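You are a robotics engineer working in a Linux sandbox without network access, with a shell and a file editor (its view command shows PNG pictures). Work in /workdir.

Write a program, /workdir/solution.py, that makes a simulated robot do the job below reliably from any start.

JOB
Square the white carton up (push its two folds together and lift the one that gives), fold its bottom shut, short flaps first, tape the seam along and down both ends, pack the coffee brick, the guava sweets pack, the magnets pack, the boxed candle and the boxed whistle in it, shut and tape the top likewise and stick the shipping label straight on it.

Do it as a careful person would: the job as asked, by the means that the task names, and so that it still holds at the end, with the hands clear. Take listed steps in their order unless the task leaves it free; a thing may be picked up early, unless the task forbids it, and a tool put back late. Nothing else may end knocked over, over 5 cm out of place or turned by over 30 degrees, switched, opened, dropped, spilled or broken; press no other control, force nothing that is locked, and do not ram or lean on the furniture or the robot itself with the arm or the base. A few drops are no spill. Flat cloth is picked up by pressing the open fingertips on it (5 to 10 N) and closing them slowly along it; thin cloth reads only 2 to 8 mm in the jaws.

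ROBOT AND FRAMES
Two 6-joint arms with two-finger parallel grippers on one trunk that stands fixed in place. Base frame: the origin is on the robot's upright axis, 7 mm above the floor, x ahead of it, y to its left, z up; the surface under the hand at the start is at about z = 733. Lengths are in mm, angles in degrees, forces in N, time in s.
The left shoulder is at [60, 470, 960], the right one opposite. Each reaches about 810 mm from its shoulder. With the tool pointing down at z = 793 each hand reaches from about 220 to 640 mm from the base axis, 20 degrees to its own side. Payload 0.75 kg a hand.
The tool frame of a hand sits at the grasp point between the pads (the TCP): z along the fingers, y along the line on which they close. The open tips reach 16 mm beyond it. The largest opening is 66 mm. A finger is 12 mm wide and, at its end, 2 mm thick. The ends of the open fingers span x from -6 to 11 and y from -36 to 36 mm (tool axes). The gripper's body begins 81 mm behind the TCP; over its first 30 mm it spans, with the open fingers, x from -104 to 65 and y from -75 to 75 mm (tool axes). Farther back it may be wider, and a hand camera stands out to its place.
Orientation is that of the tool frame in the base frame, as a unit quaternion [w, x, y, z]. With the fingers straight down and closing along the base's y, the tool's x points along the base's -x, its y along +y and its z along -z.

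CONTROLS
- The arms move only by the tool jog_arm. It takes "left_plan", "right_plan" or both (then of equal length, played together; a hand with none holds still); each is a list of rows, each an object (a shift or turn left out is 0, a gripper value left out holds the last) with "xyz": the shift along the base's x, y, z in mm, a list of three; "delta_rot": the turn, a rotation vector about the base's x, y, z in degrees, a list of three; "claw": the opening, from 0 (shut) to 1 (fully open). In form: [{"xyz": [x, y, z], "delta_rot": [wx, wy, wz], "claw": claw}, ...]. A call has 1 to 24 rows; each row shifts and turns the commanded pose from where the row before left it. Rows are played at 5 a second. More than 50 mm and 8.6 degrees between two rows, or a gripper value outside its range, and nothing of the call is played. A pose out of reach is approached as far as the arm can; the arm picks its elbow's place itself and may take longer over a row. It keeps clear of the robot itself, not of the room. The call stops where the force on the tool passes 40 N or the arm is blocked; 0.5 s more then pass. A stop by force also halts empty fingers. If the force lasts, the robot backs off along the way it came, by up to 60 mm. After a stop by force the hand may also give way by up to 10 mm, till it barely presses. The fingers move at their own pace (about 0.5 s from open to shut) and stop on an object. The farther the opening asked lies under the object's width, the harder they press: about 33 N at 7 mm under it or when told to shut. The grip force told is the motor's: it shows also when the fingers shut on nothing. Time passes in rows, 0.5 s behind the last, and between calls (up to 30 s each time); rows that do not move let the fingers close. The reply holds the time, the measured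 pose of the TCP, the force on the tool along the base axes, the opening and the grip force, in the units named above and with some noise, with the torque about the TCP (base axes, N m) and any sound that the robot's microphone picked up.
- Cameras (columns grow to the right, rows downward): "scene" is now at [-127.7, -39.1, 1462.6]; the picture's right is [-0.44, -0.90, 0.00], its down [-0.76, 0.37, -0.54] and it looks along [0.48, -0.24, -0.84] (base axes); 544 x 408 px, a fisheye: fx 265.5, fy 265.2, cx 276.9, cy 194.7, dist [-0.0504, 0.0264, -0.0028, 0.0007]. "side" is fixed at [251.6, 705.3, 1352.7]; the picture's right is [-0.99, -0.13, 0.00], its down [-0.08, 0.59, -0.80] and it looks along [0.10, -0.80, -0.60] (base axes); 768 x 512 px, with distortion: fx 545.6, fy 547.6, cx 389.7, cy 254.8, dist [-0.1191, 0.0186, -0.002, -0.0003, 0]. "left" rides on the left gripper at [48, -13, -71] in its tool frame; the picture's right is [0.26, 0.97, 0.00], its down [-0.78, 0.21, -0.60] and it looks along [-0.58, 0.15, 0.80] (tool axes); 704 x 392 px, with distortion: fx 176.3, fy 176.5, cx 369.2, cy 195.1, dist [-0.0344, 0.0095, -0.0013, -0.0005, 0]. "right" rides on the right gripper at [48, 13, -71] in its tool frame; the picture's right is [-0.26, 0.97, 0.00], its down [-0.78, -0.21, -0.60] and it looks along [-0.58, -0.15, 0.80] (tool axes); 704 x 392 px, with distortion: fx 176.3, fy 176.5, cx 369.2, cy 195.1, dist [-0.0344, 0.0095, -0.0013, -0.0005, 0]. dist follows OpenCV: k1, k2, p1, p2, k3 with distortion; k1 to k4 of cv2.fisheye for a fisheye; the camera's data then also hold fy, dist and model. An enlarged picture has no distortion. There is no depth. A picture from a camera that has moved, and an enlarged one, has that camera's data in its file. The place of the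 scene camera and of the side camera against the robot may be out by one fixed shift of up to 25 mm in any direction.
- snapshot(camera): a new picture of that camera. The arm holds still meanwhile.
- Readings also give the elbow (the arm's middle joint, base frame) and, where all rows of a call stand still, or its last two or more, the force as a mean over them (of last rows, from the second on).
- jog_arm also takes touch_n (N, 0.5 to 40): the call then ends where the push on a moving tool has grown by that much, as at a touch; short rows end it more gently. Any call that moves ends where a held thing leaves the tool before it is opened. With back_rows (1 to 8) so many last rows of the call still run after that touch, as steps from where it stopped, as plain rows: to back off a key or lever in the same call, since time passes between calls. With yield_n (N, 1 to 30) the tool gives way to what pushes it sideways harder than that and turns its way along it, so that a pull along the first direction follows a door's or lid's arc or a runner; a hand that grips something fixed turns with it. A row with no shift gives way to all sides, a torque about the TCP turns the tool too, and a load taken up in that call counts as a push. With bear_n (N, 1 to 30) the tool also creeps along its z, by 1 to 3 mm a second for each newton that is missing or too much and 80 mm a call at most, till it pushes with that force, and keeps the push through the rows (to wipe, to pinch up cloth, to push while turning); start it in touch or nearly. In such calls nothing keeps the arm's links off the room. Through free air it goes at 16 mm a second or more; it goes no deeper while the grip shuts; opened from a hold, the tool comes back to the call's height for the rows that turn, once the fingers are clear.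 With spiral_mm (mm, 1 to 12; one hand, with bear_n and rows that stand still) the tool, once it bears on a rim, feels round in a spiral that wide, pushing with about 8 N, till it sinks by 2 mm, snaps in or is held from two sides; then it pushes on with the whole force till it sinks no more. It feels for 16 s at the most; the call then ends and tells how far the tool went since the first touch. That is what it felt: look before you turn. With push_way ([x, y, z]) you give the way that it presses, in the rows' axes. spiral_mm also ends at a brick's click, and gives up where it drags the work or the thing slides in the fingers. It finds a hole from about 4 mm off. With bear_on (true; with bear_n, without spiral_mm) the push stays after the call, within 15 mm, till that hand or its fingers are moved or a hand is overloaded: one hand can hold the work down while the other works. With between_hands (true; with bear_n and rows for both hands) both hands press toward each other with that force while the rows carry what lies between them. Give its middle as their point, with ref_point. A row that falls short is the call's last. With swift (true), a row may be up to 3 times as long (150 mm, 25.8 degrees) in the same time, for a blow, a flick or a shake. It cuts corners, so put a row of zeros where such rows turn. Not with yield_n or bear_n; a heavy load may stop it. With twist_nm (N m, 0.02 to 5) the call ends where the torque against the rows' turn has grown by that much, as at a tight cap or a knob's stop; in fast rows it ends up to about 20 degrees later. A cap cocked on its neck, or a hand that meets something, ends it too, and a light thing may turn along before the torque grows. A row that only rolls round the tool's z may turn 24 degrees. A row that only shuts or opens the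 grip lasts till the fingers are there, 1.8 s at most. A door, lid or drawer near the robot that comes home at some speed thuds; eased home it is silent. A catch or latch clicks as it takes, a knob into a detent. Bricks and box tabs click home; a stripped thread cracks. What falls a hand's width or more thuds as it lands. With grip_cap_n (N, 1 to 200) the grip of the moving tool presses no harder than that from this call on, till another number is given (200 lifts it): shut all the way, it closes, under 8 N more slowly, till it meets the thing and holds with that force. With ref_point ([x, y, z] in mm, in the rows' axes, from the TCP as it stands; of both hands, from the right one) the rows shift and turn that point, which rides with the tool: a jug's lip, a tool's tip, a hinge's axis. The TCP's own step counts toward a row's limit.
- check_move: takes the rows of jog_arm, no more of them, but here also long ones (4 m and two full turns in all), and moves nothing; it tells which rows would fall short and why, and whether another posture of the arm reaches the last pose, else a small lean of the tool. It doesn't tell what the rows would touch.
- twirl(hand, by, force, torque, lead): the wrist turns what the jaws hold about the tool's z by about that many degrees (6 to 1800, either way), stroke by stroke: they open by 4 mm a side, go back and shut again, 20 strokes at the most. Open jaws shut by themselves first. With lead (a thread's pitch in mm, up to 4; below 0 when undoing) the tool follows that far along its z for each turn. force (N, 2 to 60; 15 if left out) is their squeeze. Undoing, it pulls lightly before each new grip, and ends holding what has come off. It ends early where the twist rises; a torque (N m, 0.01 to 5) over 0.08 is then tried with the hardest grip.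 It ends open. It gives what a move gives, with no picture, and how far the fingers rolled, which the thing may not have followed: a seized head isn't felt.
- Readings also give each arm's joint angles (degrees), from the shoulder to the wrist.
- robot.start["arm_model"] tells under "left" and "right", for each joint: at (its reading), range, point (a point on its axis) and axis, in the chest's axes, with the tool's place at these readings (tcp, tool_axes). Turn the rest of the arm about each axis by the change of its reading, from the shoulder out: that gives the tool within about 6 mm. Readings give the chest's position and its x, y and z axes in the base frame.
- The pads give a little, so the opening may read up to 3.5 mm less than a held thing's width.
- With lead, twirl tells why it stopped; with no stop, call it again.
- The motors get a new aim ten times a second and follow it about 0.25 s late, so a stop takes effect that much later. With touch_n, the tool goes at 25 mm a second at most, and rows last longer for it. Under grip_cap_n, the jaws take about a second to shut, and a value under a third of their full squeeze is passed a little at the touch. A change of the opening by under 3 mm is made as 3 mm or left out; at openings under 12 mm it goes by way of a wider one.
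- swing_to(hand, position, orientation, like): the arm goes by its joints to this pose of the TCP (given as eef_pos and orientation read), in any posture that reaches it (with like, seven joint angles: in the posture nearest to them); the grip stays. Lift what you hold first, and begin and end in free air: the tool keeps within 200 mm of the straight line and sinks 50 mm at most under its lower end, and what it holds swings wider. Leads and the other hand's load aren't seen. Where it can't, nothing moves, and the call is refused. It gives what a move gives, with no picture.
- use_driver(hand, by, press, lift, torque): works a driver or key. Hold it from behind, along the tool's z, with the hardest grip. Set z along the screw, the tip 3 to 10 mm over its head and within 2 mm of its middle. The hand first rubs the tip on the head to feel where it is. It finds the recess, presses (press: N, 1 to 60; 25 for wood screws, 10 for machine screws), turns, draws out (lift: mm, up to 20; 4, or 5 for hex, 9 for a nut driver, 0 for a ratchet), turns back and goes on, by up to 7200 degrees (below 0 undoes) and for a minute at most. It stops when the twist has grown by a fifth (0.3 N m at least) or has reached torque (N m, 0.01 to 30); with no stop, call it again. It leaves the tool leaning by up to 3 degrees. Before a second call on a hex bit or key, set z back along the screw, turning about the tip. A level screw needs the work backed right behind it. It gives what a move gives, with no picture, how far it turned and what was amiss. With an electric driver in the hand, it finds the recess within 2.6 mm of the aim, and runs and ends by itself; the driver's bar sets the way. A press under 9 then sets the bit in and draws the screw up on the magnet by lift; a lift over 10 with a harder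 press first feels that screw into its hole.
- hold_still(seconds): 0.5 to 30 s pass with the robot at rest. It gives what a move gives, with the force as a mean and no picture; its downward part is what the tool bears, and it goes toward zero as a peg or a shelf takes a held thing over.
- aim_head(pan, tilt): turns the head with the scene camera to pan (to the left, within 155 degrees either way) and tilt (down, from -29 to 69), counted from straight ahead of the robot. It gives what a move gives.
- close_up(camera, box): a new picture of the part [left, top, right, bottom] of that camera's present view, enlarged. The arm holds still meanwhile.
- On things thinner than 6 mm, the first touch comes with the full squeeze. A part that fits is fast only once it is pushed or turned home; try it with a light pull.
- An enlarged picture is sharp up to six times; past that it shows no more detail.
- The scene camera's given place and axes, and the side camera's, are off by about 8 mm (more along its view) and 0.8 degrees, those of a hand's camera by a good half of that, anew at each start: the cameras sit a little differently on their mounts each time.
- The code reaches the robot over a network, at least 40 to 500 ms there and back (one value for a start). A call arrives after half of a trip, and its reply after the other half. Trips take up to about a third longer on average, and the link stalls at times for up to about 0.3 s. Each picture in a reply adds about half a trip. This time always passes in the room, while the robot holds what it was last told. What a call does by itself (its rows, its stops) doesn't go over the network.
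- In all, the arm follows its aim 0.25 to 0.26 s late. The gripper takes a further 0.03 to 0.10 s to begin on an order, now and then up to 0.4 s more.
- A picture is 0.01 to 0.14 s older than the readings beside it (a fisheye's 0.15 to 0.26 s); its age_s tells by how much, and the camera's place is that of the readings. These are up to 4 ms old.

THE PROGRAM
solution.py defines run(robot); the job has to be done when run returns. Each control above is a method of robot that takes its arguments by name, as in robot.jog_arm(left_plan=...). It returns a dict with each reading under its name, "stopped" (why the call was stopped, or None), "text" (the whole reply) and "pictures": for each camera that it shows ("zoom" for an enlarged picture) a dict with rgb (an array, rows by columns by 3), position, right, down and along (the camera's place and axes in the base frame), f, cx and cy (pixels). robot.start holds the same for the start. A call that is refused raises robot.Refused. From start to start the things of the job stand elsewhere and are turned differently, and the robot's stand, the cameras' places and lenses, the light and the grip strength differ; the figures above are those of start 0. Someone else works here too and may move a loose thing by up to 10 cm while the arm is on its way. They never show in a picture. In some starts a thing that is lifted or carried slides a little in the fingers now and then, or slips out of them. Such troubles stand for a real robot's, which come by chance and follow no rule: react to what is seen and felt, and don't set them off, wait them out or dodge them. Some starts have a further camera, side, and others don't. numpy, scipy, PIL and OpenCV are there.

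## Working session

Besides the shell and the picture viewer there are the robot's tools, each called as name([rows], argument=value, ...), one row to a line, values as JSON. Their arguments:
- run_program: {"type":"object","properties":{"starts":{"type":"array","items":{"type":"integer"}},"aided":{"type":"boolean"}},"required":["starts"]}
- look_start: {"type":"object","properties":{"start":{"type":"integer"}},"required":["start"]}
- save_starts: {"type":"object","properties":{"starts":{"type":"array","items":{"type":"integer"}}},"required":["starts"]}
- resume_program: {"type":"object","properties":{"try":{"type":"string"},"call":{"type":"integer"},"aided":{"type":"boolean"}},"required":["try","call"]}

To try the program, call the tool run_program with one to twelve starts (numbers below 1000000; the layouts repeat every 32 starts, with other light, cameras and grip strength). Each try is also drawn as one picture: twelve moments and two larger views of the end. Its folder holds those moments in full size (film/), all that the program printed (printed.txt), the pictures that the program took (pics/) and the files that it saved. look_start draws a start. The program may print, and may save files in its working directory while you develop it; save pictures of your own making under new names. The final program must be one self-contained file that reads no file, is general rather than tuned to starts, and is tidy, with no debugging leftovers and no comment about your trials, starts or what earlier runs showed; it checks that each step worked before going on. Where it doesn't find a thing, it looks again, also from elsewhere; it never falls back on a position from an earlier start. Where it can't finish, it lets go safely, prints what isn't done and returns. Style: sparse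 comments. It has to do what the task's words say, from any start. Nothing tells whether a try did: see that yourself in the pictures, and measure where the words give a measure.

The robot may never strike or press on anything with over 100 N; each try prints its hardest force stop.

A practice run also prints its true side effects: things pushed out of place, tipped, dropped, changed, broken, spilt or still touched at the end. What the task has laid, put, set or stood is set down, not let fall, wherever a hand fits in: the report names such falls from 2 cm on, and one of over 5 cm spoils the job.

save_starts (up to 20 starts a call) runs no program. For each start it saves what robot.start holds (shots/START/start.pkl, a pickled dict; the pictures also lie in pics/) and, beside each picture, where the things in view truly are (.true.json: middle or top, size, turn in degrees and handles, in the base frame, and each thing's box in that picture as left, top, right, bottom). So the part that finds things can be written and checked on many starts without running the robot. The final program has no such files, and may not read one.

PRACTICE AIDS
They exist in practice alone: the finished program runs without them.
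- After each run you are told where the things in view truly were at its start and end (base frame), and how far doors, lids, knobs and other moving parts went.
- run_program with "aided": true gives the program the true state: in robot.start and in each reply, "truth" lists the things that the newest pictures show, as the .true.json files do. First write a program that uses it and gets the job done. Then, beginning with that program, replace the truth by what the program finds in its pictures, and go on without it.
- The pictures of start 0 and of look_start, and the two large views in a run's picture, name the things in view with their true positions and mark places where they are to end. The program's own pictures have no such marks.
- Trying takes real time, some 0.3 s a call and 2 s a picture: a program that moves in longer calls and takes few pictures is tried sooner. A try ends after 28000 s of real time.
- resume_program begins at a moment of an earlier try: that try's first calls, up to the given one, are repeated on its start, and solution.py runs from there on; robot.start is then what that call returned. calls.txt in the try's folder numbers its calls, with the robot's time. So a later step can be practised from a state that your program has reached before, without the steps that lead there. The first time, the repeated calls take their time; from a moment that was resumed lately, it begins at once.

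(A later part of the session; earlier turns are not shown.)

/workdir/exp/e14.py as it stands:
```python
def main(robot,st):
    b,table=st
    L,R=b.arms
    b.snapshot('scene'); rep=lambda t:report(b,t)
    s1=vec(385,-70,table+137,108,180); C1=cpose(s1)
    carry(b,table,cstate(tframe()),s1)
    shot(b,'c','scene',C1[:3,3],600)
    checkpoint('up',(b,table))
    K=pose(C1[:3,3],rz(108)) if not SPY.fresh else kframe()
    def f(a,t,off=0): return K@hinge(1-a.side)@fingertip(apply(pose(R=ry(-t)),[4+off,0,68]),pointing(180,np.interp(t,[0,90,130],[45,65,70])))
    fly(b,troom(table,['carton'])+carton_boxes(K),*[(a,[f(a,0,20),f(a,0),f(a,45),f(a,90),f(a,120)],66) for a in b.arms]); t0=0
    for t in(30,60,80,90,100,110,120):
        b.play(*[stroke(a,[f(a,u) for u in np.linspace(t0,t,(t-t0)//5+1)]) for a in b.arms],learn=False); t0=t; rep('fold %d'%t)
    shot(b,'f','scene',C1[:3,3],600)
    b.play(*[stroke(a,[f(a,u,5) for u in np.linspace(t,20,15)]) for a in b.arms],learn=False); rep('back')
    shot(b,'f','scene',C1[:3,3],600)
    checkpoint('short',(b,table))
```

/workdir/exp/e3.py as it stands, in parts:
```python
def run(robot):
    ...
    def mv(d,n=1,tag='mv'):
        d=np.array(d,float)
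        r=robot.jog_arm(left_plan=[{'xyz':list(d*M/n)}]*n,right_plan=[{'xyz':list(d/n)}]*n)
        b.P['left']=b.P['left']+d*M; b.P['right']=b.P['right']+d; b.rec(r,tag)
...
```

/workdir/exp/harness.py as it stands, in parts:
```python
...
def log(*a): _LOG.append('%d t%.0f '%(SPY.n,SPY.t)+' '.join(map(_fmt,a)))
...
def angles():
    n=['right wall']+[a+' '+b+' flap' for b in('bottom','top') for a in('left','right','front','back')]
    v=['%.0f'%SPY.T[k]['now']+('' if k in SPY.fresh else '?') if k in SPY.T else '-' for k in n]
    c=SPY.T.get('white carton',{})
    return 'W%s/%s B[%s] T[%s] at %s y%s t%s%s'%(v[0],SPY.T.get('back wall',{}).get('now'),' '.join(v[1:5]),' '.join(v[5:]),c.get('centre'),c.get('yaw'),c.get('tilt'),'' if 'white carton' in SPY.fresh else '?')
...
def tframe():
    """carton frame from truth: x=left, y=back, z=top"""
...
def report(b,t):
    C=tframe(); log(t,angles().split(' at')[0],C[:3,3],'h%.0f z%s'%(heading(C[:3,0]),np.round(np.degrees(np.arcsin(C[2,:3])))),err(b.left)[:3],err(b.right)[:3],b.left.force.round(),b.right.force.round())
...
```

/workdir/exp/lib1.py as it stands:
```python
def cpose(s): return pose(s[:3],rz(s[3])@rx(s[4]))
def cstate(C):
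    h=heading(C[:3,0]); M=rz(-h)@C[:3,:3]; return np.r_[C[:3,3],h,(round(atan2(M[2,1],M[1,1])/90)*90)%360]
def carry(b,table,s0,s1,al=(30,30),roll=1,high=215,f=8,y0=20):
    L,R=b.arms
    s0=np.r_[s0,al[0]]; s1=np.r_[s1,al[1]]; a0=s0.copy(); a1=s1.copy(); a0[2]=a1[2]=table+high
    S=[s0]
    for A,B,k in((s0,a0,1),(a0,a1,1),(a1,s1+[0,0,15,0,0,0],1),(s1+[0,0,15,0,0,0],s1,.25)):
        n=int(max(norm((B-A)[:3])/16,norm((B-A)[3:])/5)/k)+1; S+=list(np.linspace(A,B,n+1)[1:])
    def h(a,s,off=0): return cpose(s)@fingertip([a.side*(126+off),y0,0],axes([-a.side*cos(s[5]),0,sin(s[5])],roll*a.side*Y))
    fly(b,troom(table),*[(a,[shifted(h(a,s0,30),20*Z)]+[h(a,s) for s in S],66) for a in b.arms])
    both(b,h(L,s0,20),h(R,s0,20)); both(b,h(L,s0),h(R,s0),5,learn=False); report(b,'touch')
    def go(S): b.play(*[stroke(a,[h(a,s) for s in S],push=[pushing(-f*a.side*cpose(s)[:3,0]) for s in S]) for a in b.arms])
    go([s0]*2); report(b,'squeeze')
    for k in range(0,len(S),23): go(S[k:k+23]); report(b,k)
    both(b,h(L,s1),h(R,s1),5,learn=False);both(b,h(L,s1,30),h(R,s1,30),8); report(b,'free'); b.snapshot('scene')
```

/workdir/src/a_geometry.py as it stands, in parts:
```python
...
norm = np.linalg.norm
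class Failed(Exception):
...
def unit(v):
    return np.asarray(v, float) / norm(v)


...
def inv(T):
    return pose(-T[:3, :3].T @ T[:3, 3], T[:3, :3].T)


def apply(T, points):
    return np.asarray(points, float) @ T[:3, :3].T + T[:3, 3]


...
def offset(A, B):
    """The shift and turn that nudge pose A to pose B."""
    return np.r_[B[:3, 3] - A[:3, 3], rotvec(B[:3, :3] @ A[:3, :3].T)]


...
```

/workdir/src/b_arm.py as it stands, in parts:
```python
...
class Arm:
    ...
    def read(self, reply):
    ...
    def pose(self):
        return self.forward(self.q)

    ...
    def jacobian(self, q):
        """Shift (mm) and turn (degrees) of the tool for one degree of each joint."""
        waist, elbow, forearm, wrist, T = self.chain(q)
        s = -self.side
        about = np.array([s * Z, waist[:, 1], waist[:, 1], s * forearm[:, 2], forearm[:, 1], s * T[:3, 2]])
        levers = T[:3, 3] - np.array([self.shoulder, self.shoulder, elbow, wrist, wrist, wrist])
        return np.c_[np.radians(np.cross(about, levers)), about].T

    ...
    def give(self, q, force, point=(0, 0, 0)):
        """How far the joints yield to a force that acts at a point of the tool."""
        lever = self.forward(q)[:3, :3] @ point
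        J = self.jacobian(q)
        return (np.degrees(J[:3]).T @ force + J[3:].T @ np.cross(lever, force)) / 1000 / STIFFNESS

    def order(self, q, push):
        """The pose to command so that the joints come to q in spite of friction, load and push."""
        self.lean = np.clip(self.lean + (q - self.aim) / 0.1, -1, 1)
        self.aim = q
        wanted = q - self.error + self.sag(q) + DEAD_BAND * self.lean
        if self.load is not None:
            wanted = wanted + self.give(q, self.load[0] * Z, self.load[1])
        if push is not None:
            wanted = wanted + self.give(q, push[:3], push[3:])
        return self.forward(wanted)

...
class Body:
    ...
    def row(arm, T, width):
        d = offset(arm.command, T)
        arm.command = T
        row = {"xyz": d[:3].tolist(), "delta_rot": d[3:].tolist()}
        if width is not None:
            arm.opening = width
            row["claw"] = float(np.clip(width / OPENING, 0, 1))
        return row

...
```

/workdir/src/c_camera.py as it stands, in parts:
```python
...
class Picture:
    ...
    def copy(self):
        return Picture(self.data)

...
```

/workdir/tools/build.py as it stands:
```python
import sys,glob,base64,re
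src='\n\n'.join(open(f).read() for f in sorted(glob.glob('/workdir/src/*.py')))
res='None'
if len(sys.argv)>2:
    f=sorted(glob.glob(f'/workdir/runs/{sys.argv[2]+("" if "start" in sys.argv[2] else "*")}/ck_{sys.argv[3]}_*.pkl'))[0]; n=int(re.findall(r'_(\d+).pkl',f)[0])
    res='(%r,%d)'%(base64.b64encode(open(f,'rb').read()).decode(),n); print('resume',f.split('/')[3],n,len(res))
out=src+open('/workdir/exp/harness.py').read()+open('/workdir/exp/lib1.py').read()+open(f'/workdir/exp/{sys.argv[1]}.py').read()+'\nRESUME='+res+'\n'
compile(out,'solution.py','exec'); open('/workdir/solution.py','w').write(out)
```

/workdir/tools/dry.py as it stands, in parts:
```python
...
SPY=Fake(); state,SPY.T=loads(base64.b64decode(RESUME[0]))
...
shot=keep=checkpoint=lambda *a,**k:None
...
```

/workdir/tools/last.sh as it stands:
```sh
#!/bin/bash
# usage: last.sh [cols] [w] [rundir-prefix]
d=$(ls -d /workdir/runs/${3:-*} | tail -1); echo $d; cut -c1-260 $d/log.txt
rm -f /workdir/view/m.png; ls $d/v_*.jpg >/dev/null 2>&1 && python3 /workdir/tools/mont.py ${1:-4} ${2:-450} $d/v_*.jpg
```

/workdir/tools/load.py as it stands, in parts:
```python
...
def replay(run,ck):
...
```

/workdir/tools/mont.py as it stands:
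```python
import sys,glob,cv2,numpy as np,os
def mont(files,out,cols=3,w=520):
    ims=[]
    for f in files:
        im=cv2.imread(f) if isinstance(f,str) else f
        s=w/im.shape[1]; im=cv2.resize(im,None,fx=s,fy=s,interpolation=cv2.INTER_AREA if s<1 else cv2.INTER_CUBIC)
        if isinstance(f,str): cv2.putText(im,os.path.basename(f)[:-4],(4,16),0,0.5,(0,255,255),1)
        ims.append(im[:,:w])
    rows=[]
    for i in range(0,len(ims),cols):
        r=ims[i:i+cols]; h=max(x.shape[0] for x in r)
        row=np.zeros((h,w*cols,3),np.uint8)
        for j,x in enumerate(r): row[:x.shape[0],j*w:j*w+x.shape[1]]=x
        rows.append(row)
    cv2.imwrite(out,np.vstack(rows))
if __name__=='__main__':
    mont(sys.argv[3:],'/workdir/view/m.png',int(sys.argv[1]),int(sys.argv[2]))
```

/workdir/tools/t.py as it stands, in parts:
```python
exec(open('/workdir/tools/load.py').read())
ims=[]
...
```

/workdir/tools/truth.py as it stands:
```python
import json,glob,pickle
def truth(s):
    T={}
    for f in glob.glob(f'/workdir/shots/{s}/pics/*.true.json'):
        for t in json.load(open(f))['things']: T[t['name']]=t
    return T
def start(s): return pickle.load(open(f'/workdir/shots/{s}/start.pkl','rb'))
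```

View /workdir/view/m.png

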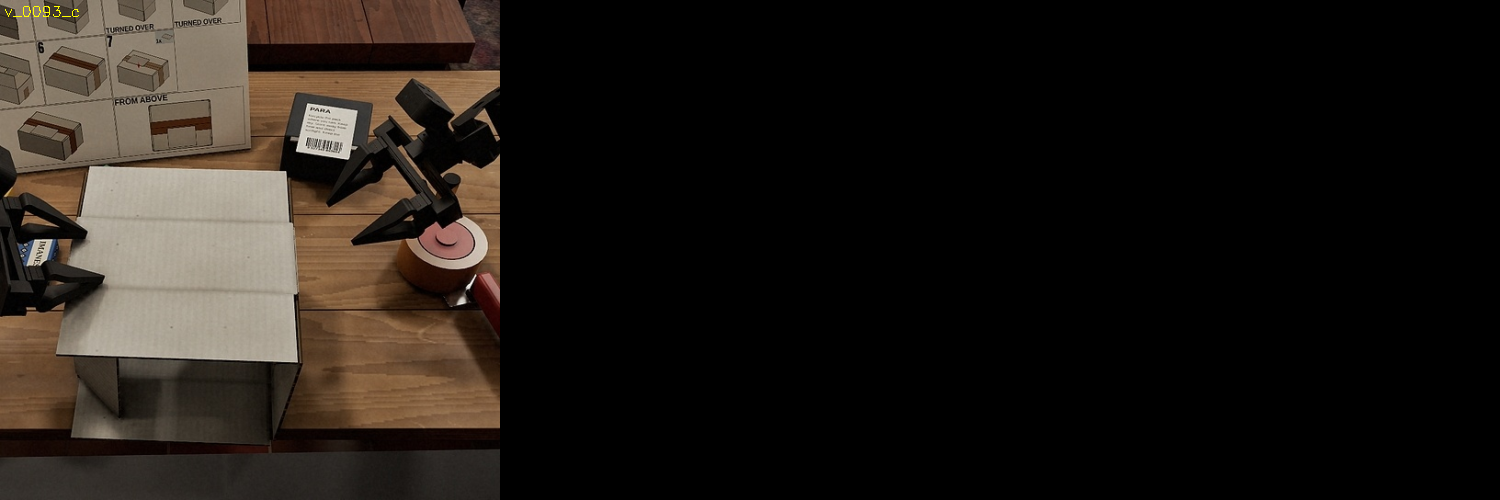

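```bash
cd /workdir && python3 - <<'E'
s=open('exp/lib1.py').read()
s=s.replace("y0=20):","y0=20,chunk=23):").replace("for k in range(0,len(S),23): go(S[k:k+23]); report(b,k)","""for k in range(0,len(S),chunk):
        go(S[k:k+chunk]); C=tframe(); d=offset(cpose(S[k:k+chunk][-1]),C)
        log(k,angles()[:4],d.round(),*[apply(inv(C)@a.pose,[3.3,0,16]).round() for a in b.arms],*[(a.force@C[:3,:3]).round() for a in b.arms])
        if SPY.fresh and norm(d)>50: raise Failed('lost')""")
open('exp/lib1.py','w').write(s)
E
sed -i 's/carry(b,table,cstate(tframe()),s1)/carry(b,table,cstate(tframe()),s1,chunk=3)/' exp/e14.py
python3 tools/build.py e14 025 one && python3 tools/dry.py
```

```text
resume 025_start1 79 27539
dry ok 34 calls
```

resume_program(try="025_start1", call=79, aided=true)

```text
start 1: the program ran to its end; ended at 177 s after 14 calls; force stops 0; side effects: none; picture: runs/034_start1/film.png
truly, at the start (base frame, mm): white carton middle [433.0, -7.0, 745.0], turned -100.0 degrees; coffee brick middle [365.0, 309.0, 761.0], turned -56.0 degrees; white carton inside top [389.0, 1.0, 831.0], turned -100.0 degrees; guava sweets pack middle [524.0, 325.0, 758.0], turned 149.0 degrees; magnets pack middle [521.0, 165.0, 755.0], turned 177.0 degrees; boxed candle middle [633.0, 269.0, 762.0], turned 73.0 degrees; boxed whistle middle [641.0, 83.0, 760.0], turned -138.0 degrees; shipping label middle [708.0, -240.0, 818.0], turned -105.0 degrees; white carton back bottom flap middle [311.0, -158.0, 754.0], turned to 0.0 degrees (shut 90.0, open 0.0); white carton left bottom flap middle [350.0, 43.0, 752.0], turned to 0.0 degrees (shut 90.0, open 0.0); white carton right bottom flap middle [309.0, -193.0, 748.0], turned to -0.0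 degrees (shut 90.0, open 0.0); white carton left wall middle [438.0, 28.0, 752.0], turned to 2.0 degrees (shut 90.0, open 0.0); white carton front bottom flap middle [340.0, 9.0, 745.0], turned to 0.0 degrees (shut 90.0, open 0.0); white carton back wall middle [404.0, -174.0, 754.0], turned to 178.0 degrees (shut 90.0, open 0.0); white carton right wall middle [398.0, -209.0, 748.0], turned to 2.0 degrees (shut 90.0, open 0.0); white carton left top flap middle [527.0, 13.0, 752.0], turned to 0.0 degrees (shut 90.0, open 0.0)
truly, at the end (base frame, mm): white carton middle [392.0, -2.0, 746.0], turned -84.0 degrees; coffee brick middle [363.0, 320.0, 761.0], turned -57.0 degrees; guava sweets pack middle [524.0, 325.0, 758.0], turned 149.0 degrees; magnets pack middle [519.0, 182.0, 755.0], turned 173.0 degrees; boxed candle middle [633.0, 269.0, 762.0], turned 73.0 degrees; boxed whistle middle [655.0, 81.0, 760.0], turned -130.0 degrees; shipping label middle [708.0, -240.0, 818.0], turned -105.0 degrees; white carton back wall middle [398.0, -21.0, 918.0], turned to 96.6 degrees (shut 90.0, open 0.0); white carton back top flap middle [491.0, -12.0, 916.0], turned to 0.2 degrees (shut 90.0, open 0.0); white carton right wall middle [407.0, -133.0, 832.0], turned to 83.4 degrees (shut 90.0, open 0.0); white carton left wall middle [383.0, 110.0, 833.0], turned to 83.4 degrees (shut 90.0, open 0.0); white carton left top flap middle [473.0, 119.0, 830.0], turned to 0.1 degrees (shut 90.0, open 0.0); white carton right top flap middle [496.0, -124.0, 830.0], turned to -0.0 degrees (shut 90.0, open 0.0); white carton right bottom flap middle [317.0, -141.0, 834.0], turned to 0.0 degrees (shut 90.0, open 0.0); white carton back bottom flap middle [305.0, -30.0, 921.0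], turned to 0.2 degrees (shut 90.0, open 0.0); white carton left bottom flap middle [307.0, 74.0, 831.0], turned to 42.2 degrees (shut 90.0, open 0.0)
truly, parts that move: white carton back bottom flap turns from 90 (shut) to 0 (open) degrees: 0 at the start, -1.2 to 0.2 on the way, 0.2 at the end; white carton left bottom flap turns from 90 (shut) to 0 (open) degrees: 0 at the start, 0 to 46.9 on the way, 42.2 at the end; white carton right bottom flap turns from 90 (shut) to 0 (open) degrees: -0 at the start, -0 to -0 on the way, 0 at the end; white carton left wall turns from 90 (shut) to 0 (open) degrees: 2 at the start, 2 to 89.7 on the way, 83.4 at the end; white carton front bottom flap turns from 90 (shut) to 0 (open) degrees: 0 at the start, 0 to 0 on the way, 0 at the end; white carton back wall turns from 90 (shut) to 0 (open) degrees: 178 at the start, 90.3 to 178 on the way, 96.6 at the end; white carton right wall turns from 90 (shut) to 0 (open) degrees: 2 at the start, 2 to 89.7 on the way, 83.4 at the end; white carton left top flap turns from 90 (shut) to 0 (open) degrees: 0 at the start, 0 to 0.1 on the way, 0.1 at the end
<run_path>.Failed: lost
```

```bash
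cd /workdir && tools/last.sh 3 500
```

```text
/workdir/runs/034_start1
86 t168 touch W87/93.4 B[47 0 0? -1] T[0 -0 0? 0] [454.4  -3.9 831.8] h72 z[ 0. 90. -0.] [ 4.4  4.  -1.8] [-0.1 -2.3 -0.6] [-5.  4.  4.] [-3. -6.  4.]
87 t169 squeeze W90/90.4 B[47 0 0? -1] T[0 -0 0? 0] [454.   -4.7 832.4] h72 z[-0. 89. -1.] [ 3.9  2.1 -1.6] [0.  0.1 0.3] [ 1. 11.  0.] [ -6. -13.   3.]
88 t170 0 W90/ [ 1.  1. -3. -0.  1. -0.] [128.  18.   0.] [-128.   20.   -1.] [12. -6.  6.] [-8. -7.  2.]
89 t172 3 W89/ [ 1.  1. -3. -1.  1. -0.] [127.  19.   1.] [-129.   20.   -1.] [11. -5.  7.] [-5. -7.  2.]
90 t173 6 W90/ [ 1.  1. -3. -0.  1. -0.] [128.  18.   1.] [-129.   20.   -0.] [13. -6.  5.] [-14.  -5.  -2.]
91 t175 9 W89/ [ 2.  3. -1. -1.  1. -0.] [127.  18.   1.] [-129.   19.   -0.] [11. -3.  8.] [-11.  -5.  -0.]
92 t176 12 W89/ [ 3.  3. -0. -1.  1. -0.] [127.  17.   2.] [-129.   19.   -0.] [10. -1.  8.] [-10.  -4.   2.]
93 t177 15 W83/ [ -27.   23. -126.    1.  -39.    7.] [ 90. 142.  41.] [-145.  142.   14.] [-2. -4.  3.] [-2.  2. -5.]
93 t177 
 line 903, in main|carry(b,table,cstate(tframe()),s1,chunk=3)|
 line 896, in carry|if SPY.fresh and norm(d)>50: raise Failed('lost')|<run_path>.Failed: lost
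93 t177 END real 22
```

```bash
cd /workdir && cat > /tmp/a.py <<'E'
exec(open('/workdir/tools/load.py').read())
np.set_printoptions(precision=1)
for n,k,b,kw in replay('034','025*/ck_one*'):
    if n>=87:
        L,R=b.arms
        print(n,L.q,R.q,'sep %.1f'%norm(apply(L.pose,[3.3,0,16])-apply(R.pose,[3.3,0,16])),L.width,R.width)
        if n>=92:
            for l,r in zip(kw['left_plan'],kw['right_plan']): print('    ',np.r_[l['xyz'],l['delta_rot']],np.r_[r['xyz'],r['delta_rot']])
        x=unit(L.pose[:3,3]-R.pose[:3,3])
        print('   mm/deg along squeeze',x@L.jacobian(L.q)[:3],x@R.jacobian(R.q)[:3],'give',[float(round(x@a.jacobian(a.q)[:3]@a.give(a.q,8*x,(0,0,16)),1)) for a in b.arms])
E
python3 /tmp/a.py; cat runs/034*/printed.txt | tail -5; ls runs/034*
```

```text
87 [ 20.8  48.4 103.1 -59.3 -74.3 -65.9] [ 46.4  40.5 132.2   4.2 -82.9 -90.3] sep 255.3 66.0 66.0
   mm/deg along squeeze [-8.9  0.2  0.2  1.6  0.8 -0. ] [ 3.8 -1.6 -4.7 -1.7  0.  -0. ] give [16.1, 6.7]
88 [ 20.8  43.7 105.2 -60.  -72.9 -62.7] [ 46.3  34.  134.3   4.1 -78.1 -90.5] sep 255.5 66.0 66.0
   mm/deg along squeeze [-8.9  0.2  0.3  1.5  0.9 -0. ] [ 3.9 -1.2 -4.6 -1.7  0.1  0. ] give [15.8, 6.6]
89 [ 20.9  36.4 106.7 -61.7 -69.9 -57.6] [ 46.3  23.5 136.5   4.4 -70.  -91.2] sep 256.2 66.0 66.0
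   mm/deg along squeeze [-8.9  0.2  0.3  1.4  1.  -0. ] [ 3.8 -0.3 -4.3 -1.6  0.1 -0. ] give [15.9, 6.1]
90 [ 20.8  29.5 107.  -64.2 -66.9 -50.9] [ 46.3  13.6 136.7   4.7 -60.2 -91.9] sep 256.5 66.0 66.0
   mm/deg along squeeze [-8.9  0.1  0.3  1.3  1.2 -0. ] [ 3.9  0.3 -4.  -1.5  0.1 -0. ] give [15.8, 5.6]
91 [ 24.3  22.8 112.7 -62.3 -56.4 -39.4] [ 38.9   8.5 136.4 -12.  -49.1 -71.3] sep 256.6 66.0 66.0
   mm/deg along squeeze [-8.3  0.1  1.   0.9  1.4 -0. ] [ 4.7  0.5 -3.5 -1.3 -0.5 -0. ] give [13.8, 6.4]
92 [ 28.3  17.4 115.7 -62.7 -45.3 -24.2] [ 30.9   5.9 133.3 -37.8 -41.7 -41.7] sep 256.7 66.0 66.0
     [-5.6 -2.7  0.4  0.8  4.6  1.6] [ 2.5 -4.2  0.9  0.9  4.2  2. ]
     [-5.6 -2.8  0.2  0.7  4.6  1.6] [ 2.5 -3.9  0.8  0.8  4.2  2.1]
     [-6.  -2.9 -0.3  0.7  4.5  1.4] [ 2.5 -3.6  0.6  0.7  4.3  2.1]
     [0. 0. 0. 0. 0. 0.] [0. 0. 0. 0. 0. 0.]
   mm/deg along squeeze [-7.6  0.1  1.7  0.5  1.7  0. ] [ 5.5  0.4 -2.8 -0.8 -1.2 -0. ] give [12.1, 7.3]
93 [ 34.   13.1 116.9 -65.4 -36.8  -6.1] [ 25.1   6.3 127.4 -66.8 -42.3  -8.8] sep 236.3 66.0 66.0
     [-5.6 -2.8 -0.1  0.4  4.7  1.5] [ 2.5 -3.3  0.4  0.5  4.3  2.1]
     [-5.6 -2.9 -0.2  0.3  4.7  1.5] [  2.8  -1.9 -11.3  -0.    5.7   2.3]
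     [-5.6 -2.9 -0.4  0.2  4.7  1.5] [ 2.5 -2.7 -3.3  0.1  4.8  2. ]
     [0. 0. 0. 0. 0. 0.] [0. 0. 0. 0. 0. 0.]
   mm/deg along squeeze [-6.4 -0.2  2.4  0.1  1.7 -0. ] [ 6.1  0.2 -2.1 -0.2 -1.7 -0. ] give [9.4, 8.5]
<run_path>.Failed: lost
calls.txt
film
film.png
log.txt
pics
printed.txt
solution.py
trace.pkl
```

```bash
cd /workdir && python3 - <<'E'
s=open('exp/lib1.py').read()
s=s.replace("""for k in range(0,len(S),chunk):
        go(S[k:k+chunk]); C=tframe(); d=offset(cpose(S[k:k+chunk][-1]),C)""","""ks=list(range(0,len(S),chunk)) if np.isscalar(chunk) else chunk
    for k,k1 in zip(ks,ks[1:]+[99]):
        go(S[k:k1]); C=tframe(); d=offset(cpose(S[k:k1][-1]),C)
        if k1-k==1: shot(b,'c','scene',S[k][:3],500)""")
open('exp/lib1.py','w').write(s)
E
sed -i 's/chunk=3/chunk=[0,14,15,16,17,18,19,20,24,28]/' exp/e14.py
python3 tools/build.py e14 025 one && python3 tools/dry.py
```

```text
resume 025_start1 79 27539
dry ok 31 calls
```

resume_program(try="025_start1", call=79, aided=true)

```text
start 1: the program ran to its end; ended at 177 s after 17 calls; force stops 0; side effects: none; picture: runs/035_start1/film.png
truly, at the start (base frame, mm): white carton middle [433.0, -7.0, 745.0], turned -100.0 degrees; coffee brick middle [365.0, 309.0, 761.0], turned -56.0 degrees; white carton inside top [389.0, 1.0, 831.0], turned -100.0 degrees; guava sweets pack middle [524.0, 325.0, 758.0], turned 149.0 degrees; magnets pack middle [521.0, 165.0, 755.0], turned 177.0 degrees; boxed candle middle [633.0, 269.0, 762.0], turned 73.0 degrees; boxed whistle middle [641.0, 83.0, 760.0], turned -138.0 degrees; shipping label middle [708.0, -240.0, 818.0], turned -105.0 degrees; white carton back bottom flap middle [311.0, -158.0, 754.0], turned to 0.0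 degrees (shut 90.0, open 0.0); white carton left bottom flap middle [350.0, 43.0, 752.0], turned to 0.0 degrees (shut 90.0, open 0.0); white carton right bottom flap middle [309.0, -193.0, 748.0], turned to -0.0 degrees (shut 90.0, open 0.0); white carton left wall middle [438.0, 28.0, 752.0], turned to 2.0 degrees (shut 90.0, open 0.0); white carton front bottom flap middle [340.0, 9.0, 745.0], turned to 0.0 degrees (shut 90.0, open 0.0); white carton back wall middle [404.0, -174.0, 754.0], turned to 178.0 degrees (shut 90.0, open 0.0); white carton right wall middle [398.0, -209.0, 748.0], turned to 2.0 degrees (shut 90.0, open 0.0); white carton left top flap middle [527.0, 13.0, 752.0], turned to 0.0 degrees (shut 90.0, open 0.0)
truly, at the end (base frame, mm): white carton middle [384.0, -28.0, 746.0], turned -85.0 degrees; coffee brick middle [363.0, 320.0, 761.0], turned -57.0 degrees; guava sweets pack middle [524.0, 325.0, 758.0], turned 149.0 degrees; magnets pack middle [519.0, 182.0, 755.0], turned 173.0 degrees; boxed candle middle [633.0, 269.0, 762.0], turned 73.0 degrees; boxed whistle middle [654.0, 82.0, 760.0], turned -131.0 degrees; shipping label middle [708.0, -240.0, 818.0], turned -105.0 degrees; white carton back wall middle [391.0, -46.0, 919.0], turned to 96.4 degrees (shut 90.0, open 0.0); white carton right wall middle [397.0, -158.0, 832.0], turned to 83.6 degrees (shut 90.0, open 0.0); white carton back top flap middle [484.0, -38.0, 916.0], turned to 0.1 degrees (shut 90.0, open 0.0); white carton left wall middle [378.0, 85.0, 833.0], turned to 83.6 degrees (shut 90.0, open 0.0); white carton left top flap middle [467.0, 92.0, 830.0], turned to 0.0 degrees (shut 90.0, open 0.0); white carton right top flap middle [487.0, -151.0, 830.0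], turned to -0.0 degrees (shut 90.0, open 0.0); white carton back bottom flap middle [297.0, -53.0, 922.0], turned to -0.1 degrees (shut 90.0, open 0.0); white carton right bottom flap middle [307.0, -165.0, 835.0], turned to 0.0 degrees (shut 90.0, open 0.0); white carton left bottom flap middle [304.0, 48.0, 832.0], turned to 46.4 degrees (shut 90.0, open 0.0)
truly, parts that move: white carton back bottom flap turns from 90 (shut) to 0 (open) degrees: 0 at the start, -1.2 to 0 on the way, -0.1 at the end; white carton left bottom flap turns from 90 (shut) to 0 (open) degrees: 0 at the start, 0 to 47.9 on the way, 46.4 at the end; white carton right bottom flap turns from 90 (shut) to 0 (open) degrees: -0 at the start, -0 to -0 on the way, 0 at the end; white carton left wall turns from 90 (shut) to 0 (open) degrees: 2 at the start, 2 to 89.6 on the way, 83.6 at the end; white carton front bottom flap turns from 90 (shut) to 0 (open) degrees: 0 at the start, 0 to 0 on the way, 0 at the end; white carton back wall turns from 90 (shut) to 0 (open) degrees: 178 at the start, 90.4 to 178 on the way, 96.4 at the end; white carton right wall turns from 90 (shut) to 0 (open) degrees: 2 at the start, 2 to 89.6 on the way, 83.6 at the end; white carton left top flap turns from 90 (shut) to 0 (open) degrees: 0 at the start, 0 to 0 on the way, 0 at the end
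<run_path>.Failed: lost
```

```bash
cd /workdir && tools/last.sh 3 500
```

```text
/workdir/runs/035_start1
86 t168 touch W87/93.1 B[47 0 0? -1] T[0 -0 0? 0] [454.7  -3.9 831.9] h73 z[ 0. 90. -0.] [ 4.7  4.1 -2.2] [ 0.8 -2.1 -0.4] [-4.  4.  3.] [-3. -6.  4.]
87 t169 squeeze W90/90.4 B[47 0 0? -1] T[0 -0 0? 0] [454.3  -4.9 832.5] h73 z[-0. 89. -1.] [ 3.8  2.1 -2. ] [ 1.2 -0.4  0.5] [ 1. 10.  0.] [ -5. -12.   3.]
88 t173 0 W89/ [ 3.  2.  0. -1.  1. -0.] [128.  17.   2.] [-129.   19.   -0.] [11. -1.  8.] [-11.  -5.   2.]
90 t174 14 W89/ [ 3.  2.  1. -1.  1. -0.] [127.  17.   2.] [-129.   18.   -0.] [11. -0.  8.] [-10.  -5.   2.]
92 t175 15 W89/ [ 3.  1. -0. -1.  1. -0.] [128.  17.   2.] [-129.   18.    0.] [11. -1.  7.] [-11.  -4.   2.]
94 t176 16 W75/ [-16.  -1. -31. -16.   2.   8.] [104.  86. -12.] [-134.   15.    0.] [4. 2. 6.] [-8. -5. -4.]
96 t177 17 W84/ [ -34.   -2. -125.    1.  -39.    6.] [115. 142.  48.] [-119.  143.   27.] [-3. -2.  5.] [-1.  2. -4.]
96 t177 
 line 905, in main|carry(b,table,cstate(tframe()),s1,chunk=[0,14,15,16,17,18,19,20,24,28])|
 line 898, in carry|if SPY.fresh and norm(d)>50: raise Failed('lost')|<run_path>.Failed: lost
96 t177 END real 25
```

View /workdir/view/m.png

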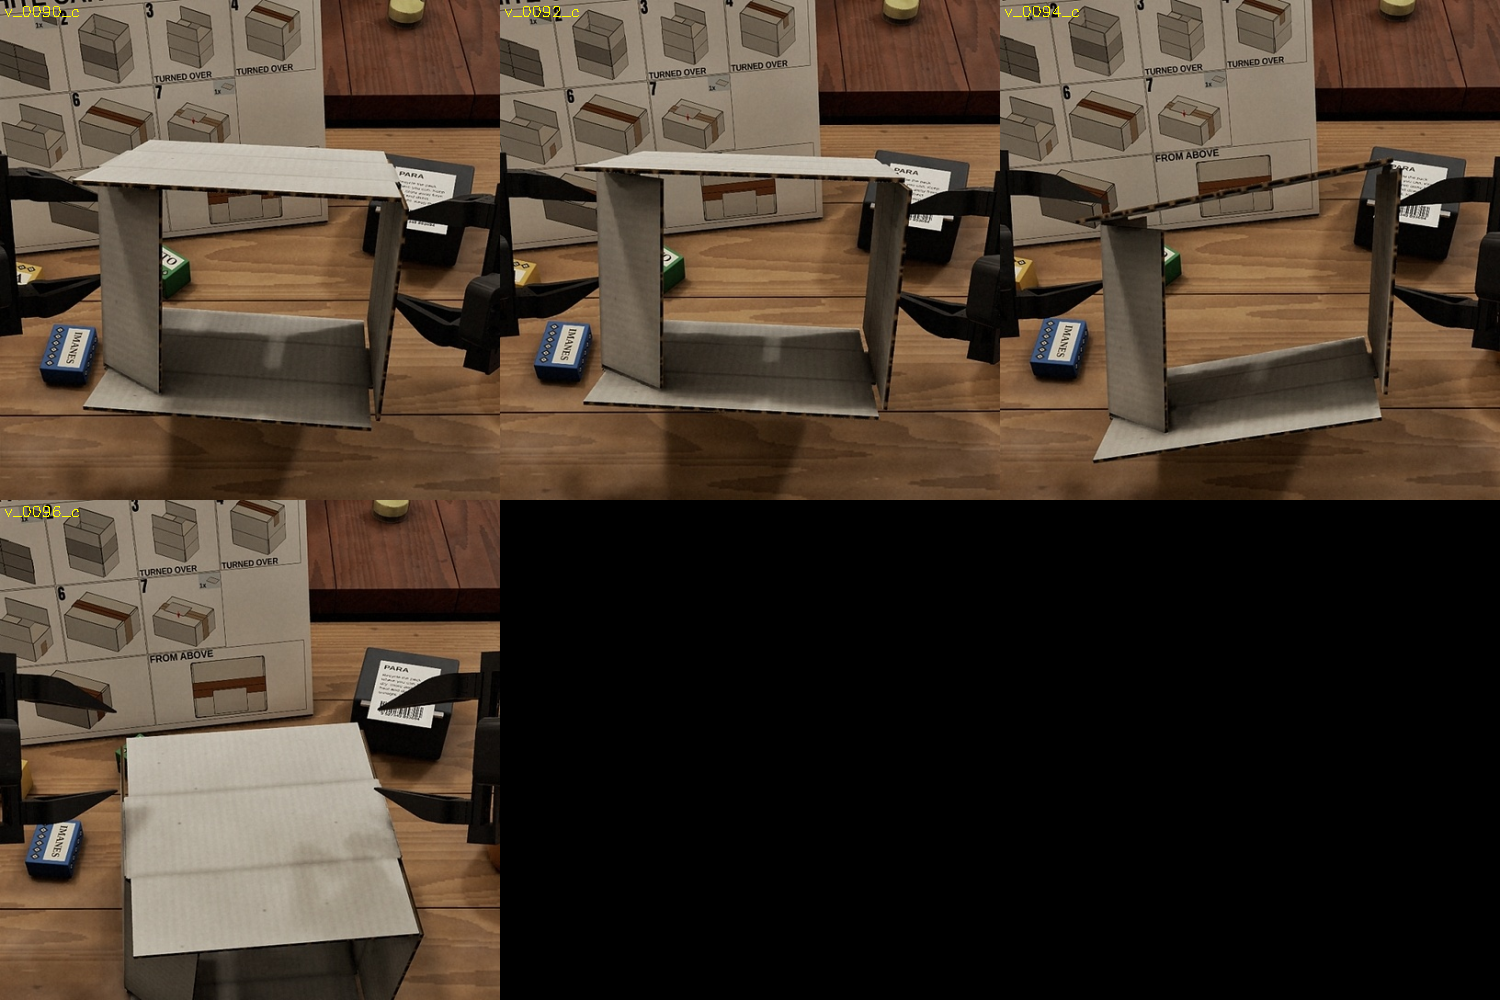

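```bash
cd /workdir && sed -i 's#(q - self.aim) / 0.1, -1, 1)#(q - self.aim) / (0.1 if push is None else 1.5), -1, 1)#' src/b_arm.py
sed -i 's/chunk=\[0,14,15,16,17,18,19,20,24,28\]/chunk=[0,14,16,18,20,24,28,32],f=14/' exp/e14.py
python3 tools/build.py e14 025 one && python3 tools/dry.py
```

```text
resume 025_start1 79 27539
dry ok 29 calls
```

resume_program(try="025_start1", call=79, aided=true)

```text
start 1: the program ran to its end; ended at 175 s after 11 calls; force stops 0; side effects: none; picture: runs/036_start1/film.png
truly, at the start (base frame, mm): white carton middle [433.0, -7.0, 745.0], turned -100.0 degrees; coffee brick middle [365.0, 309.0, 761.0], turned -56.0 degrees; white carton inside top [389.0, 1.0, 831.0], turned -100.0 degrees; guava sweets pack middle [524.0, 325.0, 758.0], turned 149.0 degrees; magnets pack middle [521.0, 165.0, 755.0], turned 177.0 degrees; boxed candle middle [633.0, 269.0, 762.0], turned 73.0 degrees; boxed whistle middle [641.0, 83.0, 760.0], turned -138.0 degrees; shipping label middle [708.0, -240.0, 818.0], turned -105.0 degrees; white carton back bottom flap middle [311.0, -158.0, 754.0], turned to 0.0 degrees (shut 90.0, open 0.0); white carton left bottom flap middle [350.0, 43.0, 752.0], turned to 0.0 degrees (shut 90.0, open 0.0); white carton right bottom flap middle [309.0, -193.0, 748.0], turned to -0.0 degrees (shut 90.0, open 0.0); white carton left wall middle [438.0, 28.0, 752.0], turned to 2.0 degrees (shut 90.0, open 0.0); white carton front bottom flap middle [340.0, 9.0, 745.0], turned to 0.0 degrees (shut 90.0, open 0.0); white carton back wall middle [404.0, -174.0, 754.0], turned to 178.0 degrees (shut 90.0, open 0.0); white carton right wall middle [398.0, -209.0, 748.0], turned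 to 2.0 degrees (shut 90.0, open 0.0); white carton left top flap middle [527.0, 13.0, 752.0], turned to 0.0 degrees (shut 90.0, open 0.0)
truly, at the end (base frame, mm): white carton middle [352.0, -5.0, 747.0], turned -77.0 degrees; coffee brick middle [363.0, 320.0, 761.0], turned -57.0 degrees; guava sweets pack middle [524.0, 325.0, 758.0], turned 149.0 degrees; magnets pack middle [519.0, 182.0, 755.0], turned 173.0 degrees; boxed candle middle [633.0, 269.0, 762.0], turned 73.0 degrees; boxed whistle middle [655.0, 81.0, 760.0], turned -129.0 degrees; shipping label middle [708.0, -240.0, 818.0], turned -105.0 degrees; white carton back top flap middle [458.0, -18.0, 913.0], turned to 0.3 degrees (shut 90.0, open 0.0); white carton back wall middle [367.0, -40.0, 916.0], turned to 102.4 degrees (shut 90.0, open 0.0); white carton left top flap middle [419.0, 117.0, 829.0], turned to 0.1 degrees (shut 90.0, open 0.0); white carton right wall middle [388.0, -141.0, 831.0], turned to 77.6 degrees (shut 90.0, open 0.0); white carton left wall middle [331.0, 96.0, 832.0], turned to 77.6 degrees (shut 90.0, open 0.0); white carton right top flap middle [475.0, -120.0, 828.0], turned to -0.0 degrees (shut 90.0, open 0.0); white carton back bottom flap middle [276.0, -61.0, 920.0], turned to -0.3 degrees (shut 90.0, open 0.0); white carton right bottom flap middle [300.0, -162.0, 834.0], turned to 0.1 degrees (shut 90.0, open 0.0); white carton left bottom flap middle [254.0, 56.0, 831.0], turned to 30.3 degrees (shut 90.0, open 0.0)
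truly, parts that move: white carton back bottom flap turns from 90 (shut) to 0 (open) degrees: 0 at the start, -1.2 to 0 on the way, -0.3 at the end; white carton left bottom flap turns from 90 (shut) to 0 (open) degrees: 0 at the start, 0 to 46.9 on the way, 30.3 at the end; white carton right bottom flap turns from 90 (shut) to 0 (open) degrees: -0 at the start, -0 to 0.1 on the way, 0.1 at the end; white carton left wall turns from 90 (shut) to 0 (open) degrees: 2 at the start, 2 to 89.8 on the way, 77.6 at the end; white carton front bottom flap turns from 90 (shut) to 0 (open) degrees: 0 at the start, 0 to 0 on the way, 0 at the end; white carton back wall turns from 90 (shut) to 0 (open) degrees: 178 at the start, 90.3 to 178 on the way, 102.4 at the end; white carton right wall turns from 90 (shut) to 0 (open) degrees: 2 at the start, 2 to 89.8 on the way, 77.6 at the end; white carton left top flap turns from 90 (shut) to 0 (open) degrees: 0 at the start, 0 to 0.1 on the way, 0.1 at the end
<run_path>.Failed: lost
```

```bash
cd /workdir && tools/last.sh 3 500
```

```text
/workdir/runs/036_start1
86 t168 touch W87/92.8 B[47 0 0? -1] T[0 -0 0? 0] [454.7  -4.  831.9] h73 z[ 0. 90. -0.] [ 4.   4.1 -1. ] [ 0.5 -1.8 -0.9] [-4.  5.  3.] [-3. -6.  4.]
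87 t169 squeeze W90/90.3 B[47 0 0? -1] T[0 -0 0? 0] [454.3  -4.5 831.7] h73 z[ 0. 90. -0.] [ 3.5  2.3 -1.4] [ 0.7  0.2 -0.8] [ 3. 18.  2.] [ -8. -19.   3.]
88 t173 0 W89/ [ 2.  2. -1. -0.  0. -0.] [128.  19.   2.] [-129.   19.   -1.] [18. -1.  8.] [-18.  -5.   1.]
89 t174 14 W89/ [ 3.  3.  1. -1.  0. -1.] [127.  18.   2.] [-129.   18.   -1.] [18.  1.  8.] [-17.  -5.   1.]
90 t175 16 W79/ [ -65.   13. -124.    5.  -38.   15.] [ 79. 147.  80.] [-136.  153.   25.] [-3. -3.  4.] [-1. -1. -4.]
90 t175 
 line 905, in main|carry(b,table,cstate(tframe()),s1,chunk=[0,14,16,18,20,24,28,32],f=14)|
 line 898, in carry|if SPY.fresh and norm(d)>50: raise Failed('lost')|<run_path>.Failed: lost
90 t175 END real 21
```

```bash
cd /workdir && cut -c1-170 runs/026*/log.txt | head -20; python3 - <<'E'
s=open('exp/lib1.py').read()
s=s.replace("(a0,a1,1),","(a0,m,1),(m,a1,1),").replace("    S=[s0]\n","    S=[s0]; m=a1.copy(); m[4:]=a0[4:]\n")
open('exp/lib1.py','w').write(s)
E
sed -i 's/chunk=\[0,14,16,18,20,24,28,32\],f=14/chunk=[0]+list(range(10,36,2)),f=8/' exp/e14.py
python3 tools/build.py e14 025 one && python3 tools/dry.py
```

```text
80 t154 start W86/94.2 B[47 0 0? -1] T[0? -0 0? 0] [451.7  -5.9 831.9] h73 z[ 0. 89. -1.] [-3.  -0.7 -3.2] [-1.5 -0.  -1. ] [ 1.  1. -5.] [ 6.  2. -2.]
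83 t165 near W86/94.2 B[47 0 0? -1] T[0 -0 0? 0] [451.7  -5.9 831.9] h72 z[ 0. 89. -1.] [ 3.2  0.  -0.6] [0.2 0.7 1.7] [-0.  1.  2.] [-4. -2.  4.]
84 t167 touch W86/94.2 B[47 0 0? -1] T[0 -0 0? 0] [454.9  -4.4 835.6] h73 z[-2. 88. -1.] [ 5.2  4.5 -2.8] [ 2.  -3.  -1.5] [1. 5. 1.] [-6. -6.  2.]
85 t168 squeeze W86/94.4 B[47 0 0? -1] T[0 -0 0? 0] [456.5  -4.9 840.6] h73 z[-4. 86. -1.] [ 5.2  3.7 -2.6] [ 2.  -1.7 -1.3] [ 3. 12.  1.] [ -8. -14.   4.]
86 t172 0 W77/103.2 B[47 0 0? -1] T[0 -0 0? 0?] [444.7 -10.2 944.7] h90 z[-20.  64. -15.] [-2.4  0.3 -4.2] [ 0.5 -0.1  0.7] [ 6.  6. -6.] [-5. -8.  2.]
88 t175 12 W76/104.4 B[47 0 -13 -1?] T[0 -0 0? 0?] [423.7 -14.3 943.3] h132 z[-24.  29. -51.] [ 0.7  0.6 -0.2] [-1.2  0.7  0.1] [ 2.  3. -6.] [-3. -7.  2.]
90 t178 24 W74/104.4 B[47 0 -14 -1] T[0 -0 0? 0?] [385.8 -23.2 879.4] h166 z[ -0.   0. -90.] [ 0.6  1.2 -0.7] [-2.4  1.5  2.4] [-6.  3. -4.] [-2. -6.  0.]
92 t181 36 W73/107.2 B[46 0 -15 -1?] T[0 -0 0? 0?] [384.  -23.2 879.3] h167 z[  0.   0. -90.] [-0.5  0.9 -1.1] [-4.   2.6  3.6] [-4.  3.  3.] [ 5. -4.  3.]
95 t183 free W78/101.5 B[45 0 -9 -1?] T[0 -0 0? 0?] [389.2 -17.4 879.3] h163 z[  0.   0. -90.] [-0.4  1.6 -2.4] [ 1.5 -0.7  4.6] [ 1. -5. -4.] [-10.  -3.   2.]
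97 t185 CHECKPOINT up real 38
97 t185 END real 38
resume 025_start1 79 27539
dry ok 35 calls
```

resume_program(try="025_start1", call=79, aided=true)

```text
start 1: the program ran to its end; ended at 181 s after 17 calls; force stops 0; side effects: order carton right is still touched; order carton back is still touched; order carton left is still touched; order carton front bottom is still touched; picture: runs/037_start1/film.png
truly, at the start (base frame, mm): white carton middle [433.0, -7.0, 745.0], turned -100.0 degrees; coffee brick middle [365.0, 309.0, 761.0], turned -56.0 degrees; white carton inside top [389.0, 1.0, 831.0], turned -100.0 degrees; guava sweets pack middle [524.0, 325.0, 758.0], turned 149.0 degrees; magnets pack middle [521.0, 165.0, 755.0], turned 177.0 degrees; boxed candle middle [633.0, 269.0, 762.0], turned 73.0 degrees; boxed whistle middle [641.0, 83.0, 760.0], turned -138.0 degrees; shipping label middle [708.0, -240.0, 818.0], turned -105.0 degrees; white carton back bottom flap middle [311.0, -158.0, 754.0], turned to 0.0 degrees (shut 90.0, open 0.0); white carton left bottom flap middle [350.0, 43.0, 752.0], turned to 0.0 degrees (shut 90.0, open 0.0); white carton right bottom flap middle [309.0, -193.0, 748.0], turned to -0.0 degrees (shut 90.0, open 0.0); white carton left wall middle [438.0, 28.0, 752.0], turned to 2.0 degrees (shut 90.0, open 0.0); white carton front bottom flap middle [340.0, 9.0, 745.0], turned to 0.0 degrees (shut 90.0, open 0.0); white carton back wall middle [404.0, -174.0, 754.0], turned to 178.0 degrees (shut 90.0, open 0.0); white carton right wall middle [398.0, -209.0, 748.0], turned to 2.0 degrees (shut 90.0, open 0.0); white carton left top flap middle [527.0, 13.0, 752.0], turned to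 0.0 degrees (shut 90.0, open 0.0)
truly, at the end (base frame, mm): white carton middle [302.0, -83.0, 817.0], turned -67.0 degrees; coffee brick middle [363.0, 320.0, 761.0], turned -57.0 degrees; white carton inside top [295.0, -71.0, 914.0], turned -67.0 degrees; guava sweets pack middle [524.0, 325.0, 758.0], turned 149.0 degrees; magnets pack middle [519.0, 182.0, 755.0], turned 173.0 degrees; boxed candle middle [633.0, 269.0, 762.0], turned 73.0 degrees; boxed whistle middle [655.0, 81.0, 760.0], turned -130.0 degrees; shipping label middle [708.0, -240.0, 818.0], turned -105.0 degrees; white carton right wall middle [388.0, -188.0, 911.0], turned to 76.0 degrees (shut 90.0, open 0.0); white carton right top flap middle [464.0, -161.0, 872.0], turned to -0.0 degrees (shut 90.0, open 0.0); white carton left wall middle [293.0, 34.0, 879.0], turned to 76.0 degrees (shut 90.0, open 0.0); white carton right bottom flap middle [312.0, -215.0, 951.0], turned to 0.0 degrees (shut 90.0, open 0.0); white carton back wall middle [379.0, -72.0, 973.0], turned to 104.0 degrees (shut 90.0, open 0.0); white carton left top flap middle [369.0, 61.0, 840.0], turned to 0.1 degrees (shut 90.0, open 0.0); white carton left bottom flap middle [237.0, -19.0, 910.0], turned to 45.7 degrees (shut 90.0, open 0.0); white carton back top flap middle [458.0, -43.0, 932.0], turned to 0.1 degrees (shut 90.0, open 0.0)
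truly, parts that move: white carton back bottom flap turns from 90 (shut) to 0 (open) degrees: 0 at the start, -1.2 to 0 on the way, -1.2 at the end; white carton left bottom flap turns from 90 (shut) to 0 (open) degrees: 0 at the start, 0 to 46.9 on the way, 45.7 at the end; white carton right bottom flap turns from 90 (shut) to 0 (open) degrees: -0 at the start, -0 to -0 on the way, 0 at the end; white carton left wall turns from 90 (shut) to 0 (open) degrees: 2 at the start, 2 to 89.6 on the way, 76 at the end; white carton front bottom flap turns from 90 (shut) to 0 (open) degrees: 0 at the start, 0 to 0 on the way, 0 at the end; white carton back wall turns from 90 (shut) to 0 (open) degrees: 178 at the start, 90.4 to 178 on the way, 104 at the end; white carton right wall turns from 90 (shut) to 0 (open) degrees: 2 at the start, 2 to 89.6 on the way, 76 at the end; white carton left top flap turns from 90 (shut) to 0 (open) degrees: 0 at the start, 0 to 0.1 on the way, 0.1 at the end
<run_path>.Failed: lost
```

```bash
cd /workdir && tools/last.sh 3 500
```

```text
/workdir/runs/037_start1
86 t168 touch W87/92.9 B[47 0 0? -1] T[0 -0 0? 0] [454.6  -3.8 831.9] h72 z[ 0. 90. -0.] [ 4.4  4.3 -1. ] [ 1.1 -1.9 -0.2] [-3.  4.  3.] [-3. -6.  4.]
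87 t169 squeeze W90/90.4 B[47 0 0? -1] T[0 -0 0? 0] [454.2  -4.6 832.1] h73 z[-0. 90. -0.] [ 3.8  2.3 -1.6] [ 1.2 -0.2  0.1] [ 2. 11.  1.] [ -5. -13.   4.]
88 t172 0 W89/ [ 3.  3. -2. -1.  1. -0.] [127.  19.   1.] [-129.   20.   -0.] [12. -5.  6.] [-7. -5.  2.]
89 t173 10 W89/ [ 3.  2. -1. -1.  0. -1.] [128.  19.   2.] [-129.   19.   -1.] [10. -6.  5.] [-8. -3.  3.]
90 t174 12 W87/ [ 2.  2.  2. -2. -0. -0.] [127.  19.   2.] [-129.   19.   -1.] [ 9. -6.  5.] [-12.   3.  -4.]
91 t175 14 W87/ [ 2.  1. -1. -2.  0.  1.] [127.  19.   2.] [-129.   18.   -1.] [ 8. -5.  2.] [-11.   3.  -6.]
92 t176 16 W88/ [ 1.  1. -2. -1.  0.  1.] [128.  18.   3.] [-129.   18.   -2.] [11. -7.  2.] [-10.  -3.  -0.]
93 t178 18 W88/ [ 1.  0. -1. -1.  0.  1.] [128.  18.   3.] [-129.   17.   -1.] [13. -6.  1.] [-11.  -5.   1.]
94 t179 20 W88/ [ 2. -1.  0. -1.  0.  2.] [128.  19.   3.] [-129.   18.   -1.] [11. -6.  1.] [-12.  -4.   2.]
95 t180 22 W88/ [ 2. -2.  1. -0.  0.  2.] [127.  18.   3.] [-129.   17.   -1.] [11. -6.  2.] [-11.  -3.   2.]
96 t181 24 W76/ [-45.  -7. -62.  -1. -18.   6.] [ 99. 115.  18.] [-145.   74.   13.] [ 7. -3.  1.] [-7. -4. -1.]
96 t181 
 line 905, in main|carry(b,table,cstate(tframe()),s1,chunk=[0]+list(range(10,36,2)),f=8)|
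 line 898, in carry|if SPY.fresh and norm(d)>50: raise Failed('lost')|<run_path>.Failed: lost
96 t181 END real 29
```

```bash
cd /workdir
python3 - <<'E'
s=open('exp/lib1.py').read()
s=s.replace("(a0,m,1),(m,a1,1),","(a0,a1,1),")
open('exp/lib1.py','w').write(s)
E
sed -i 's/chunk=\[0\]+list(range(10,36,2)),f=8/high=160,y0=0,chunk=8/' exp/e14.py
python3 tools/build.py e14 032 up && python3 tools/dry.py
```

```text
resume 032_start1 94 27619
dry ok 23 calls
```

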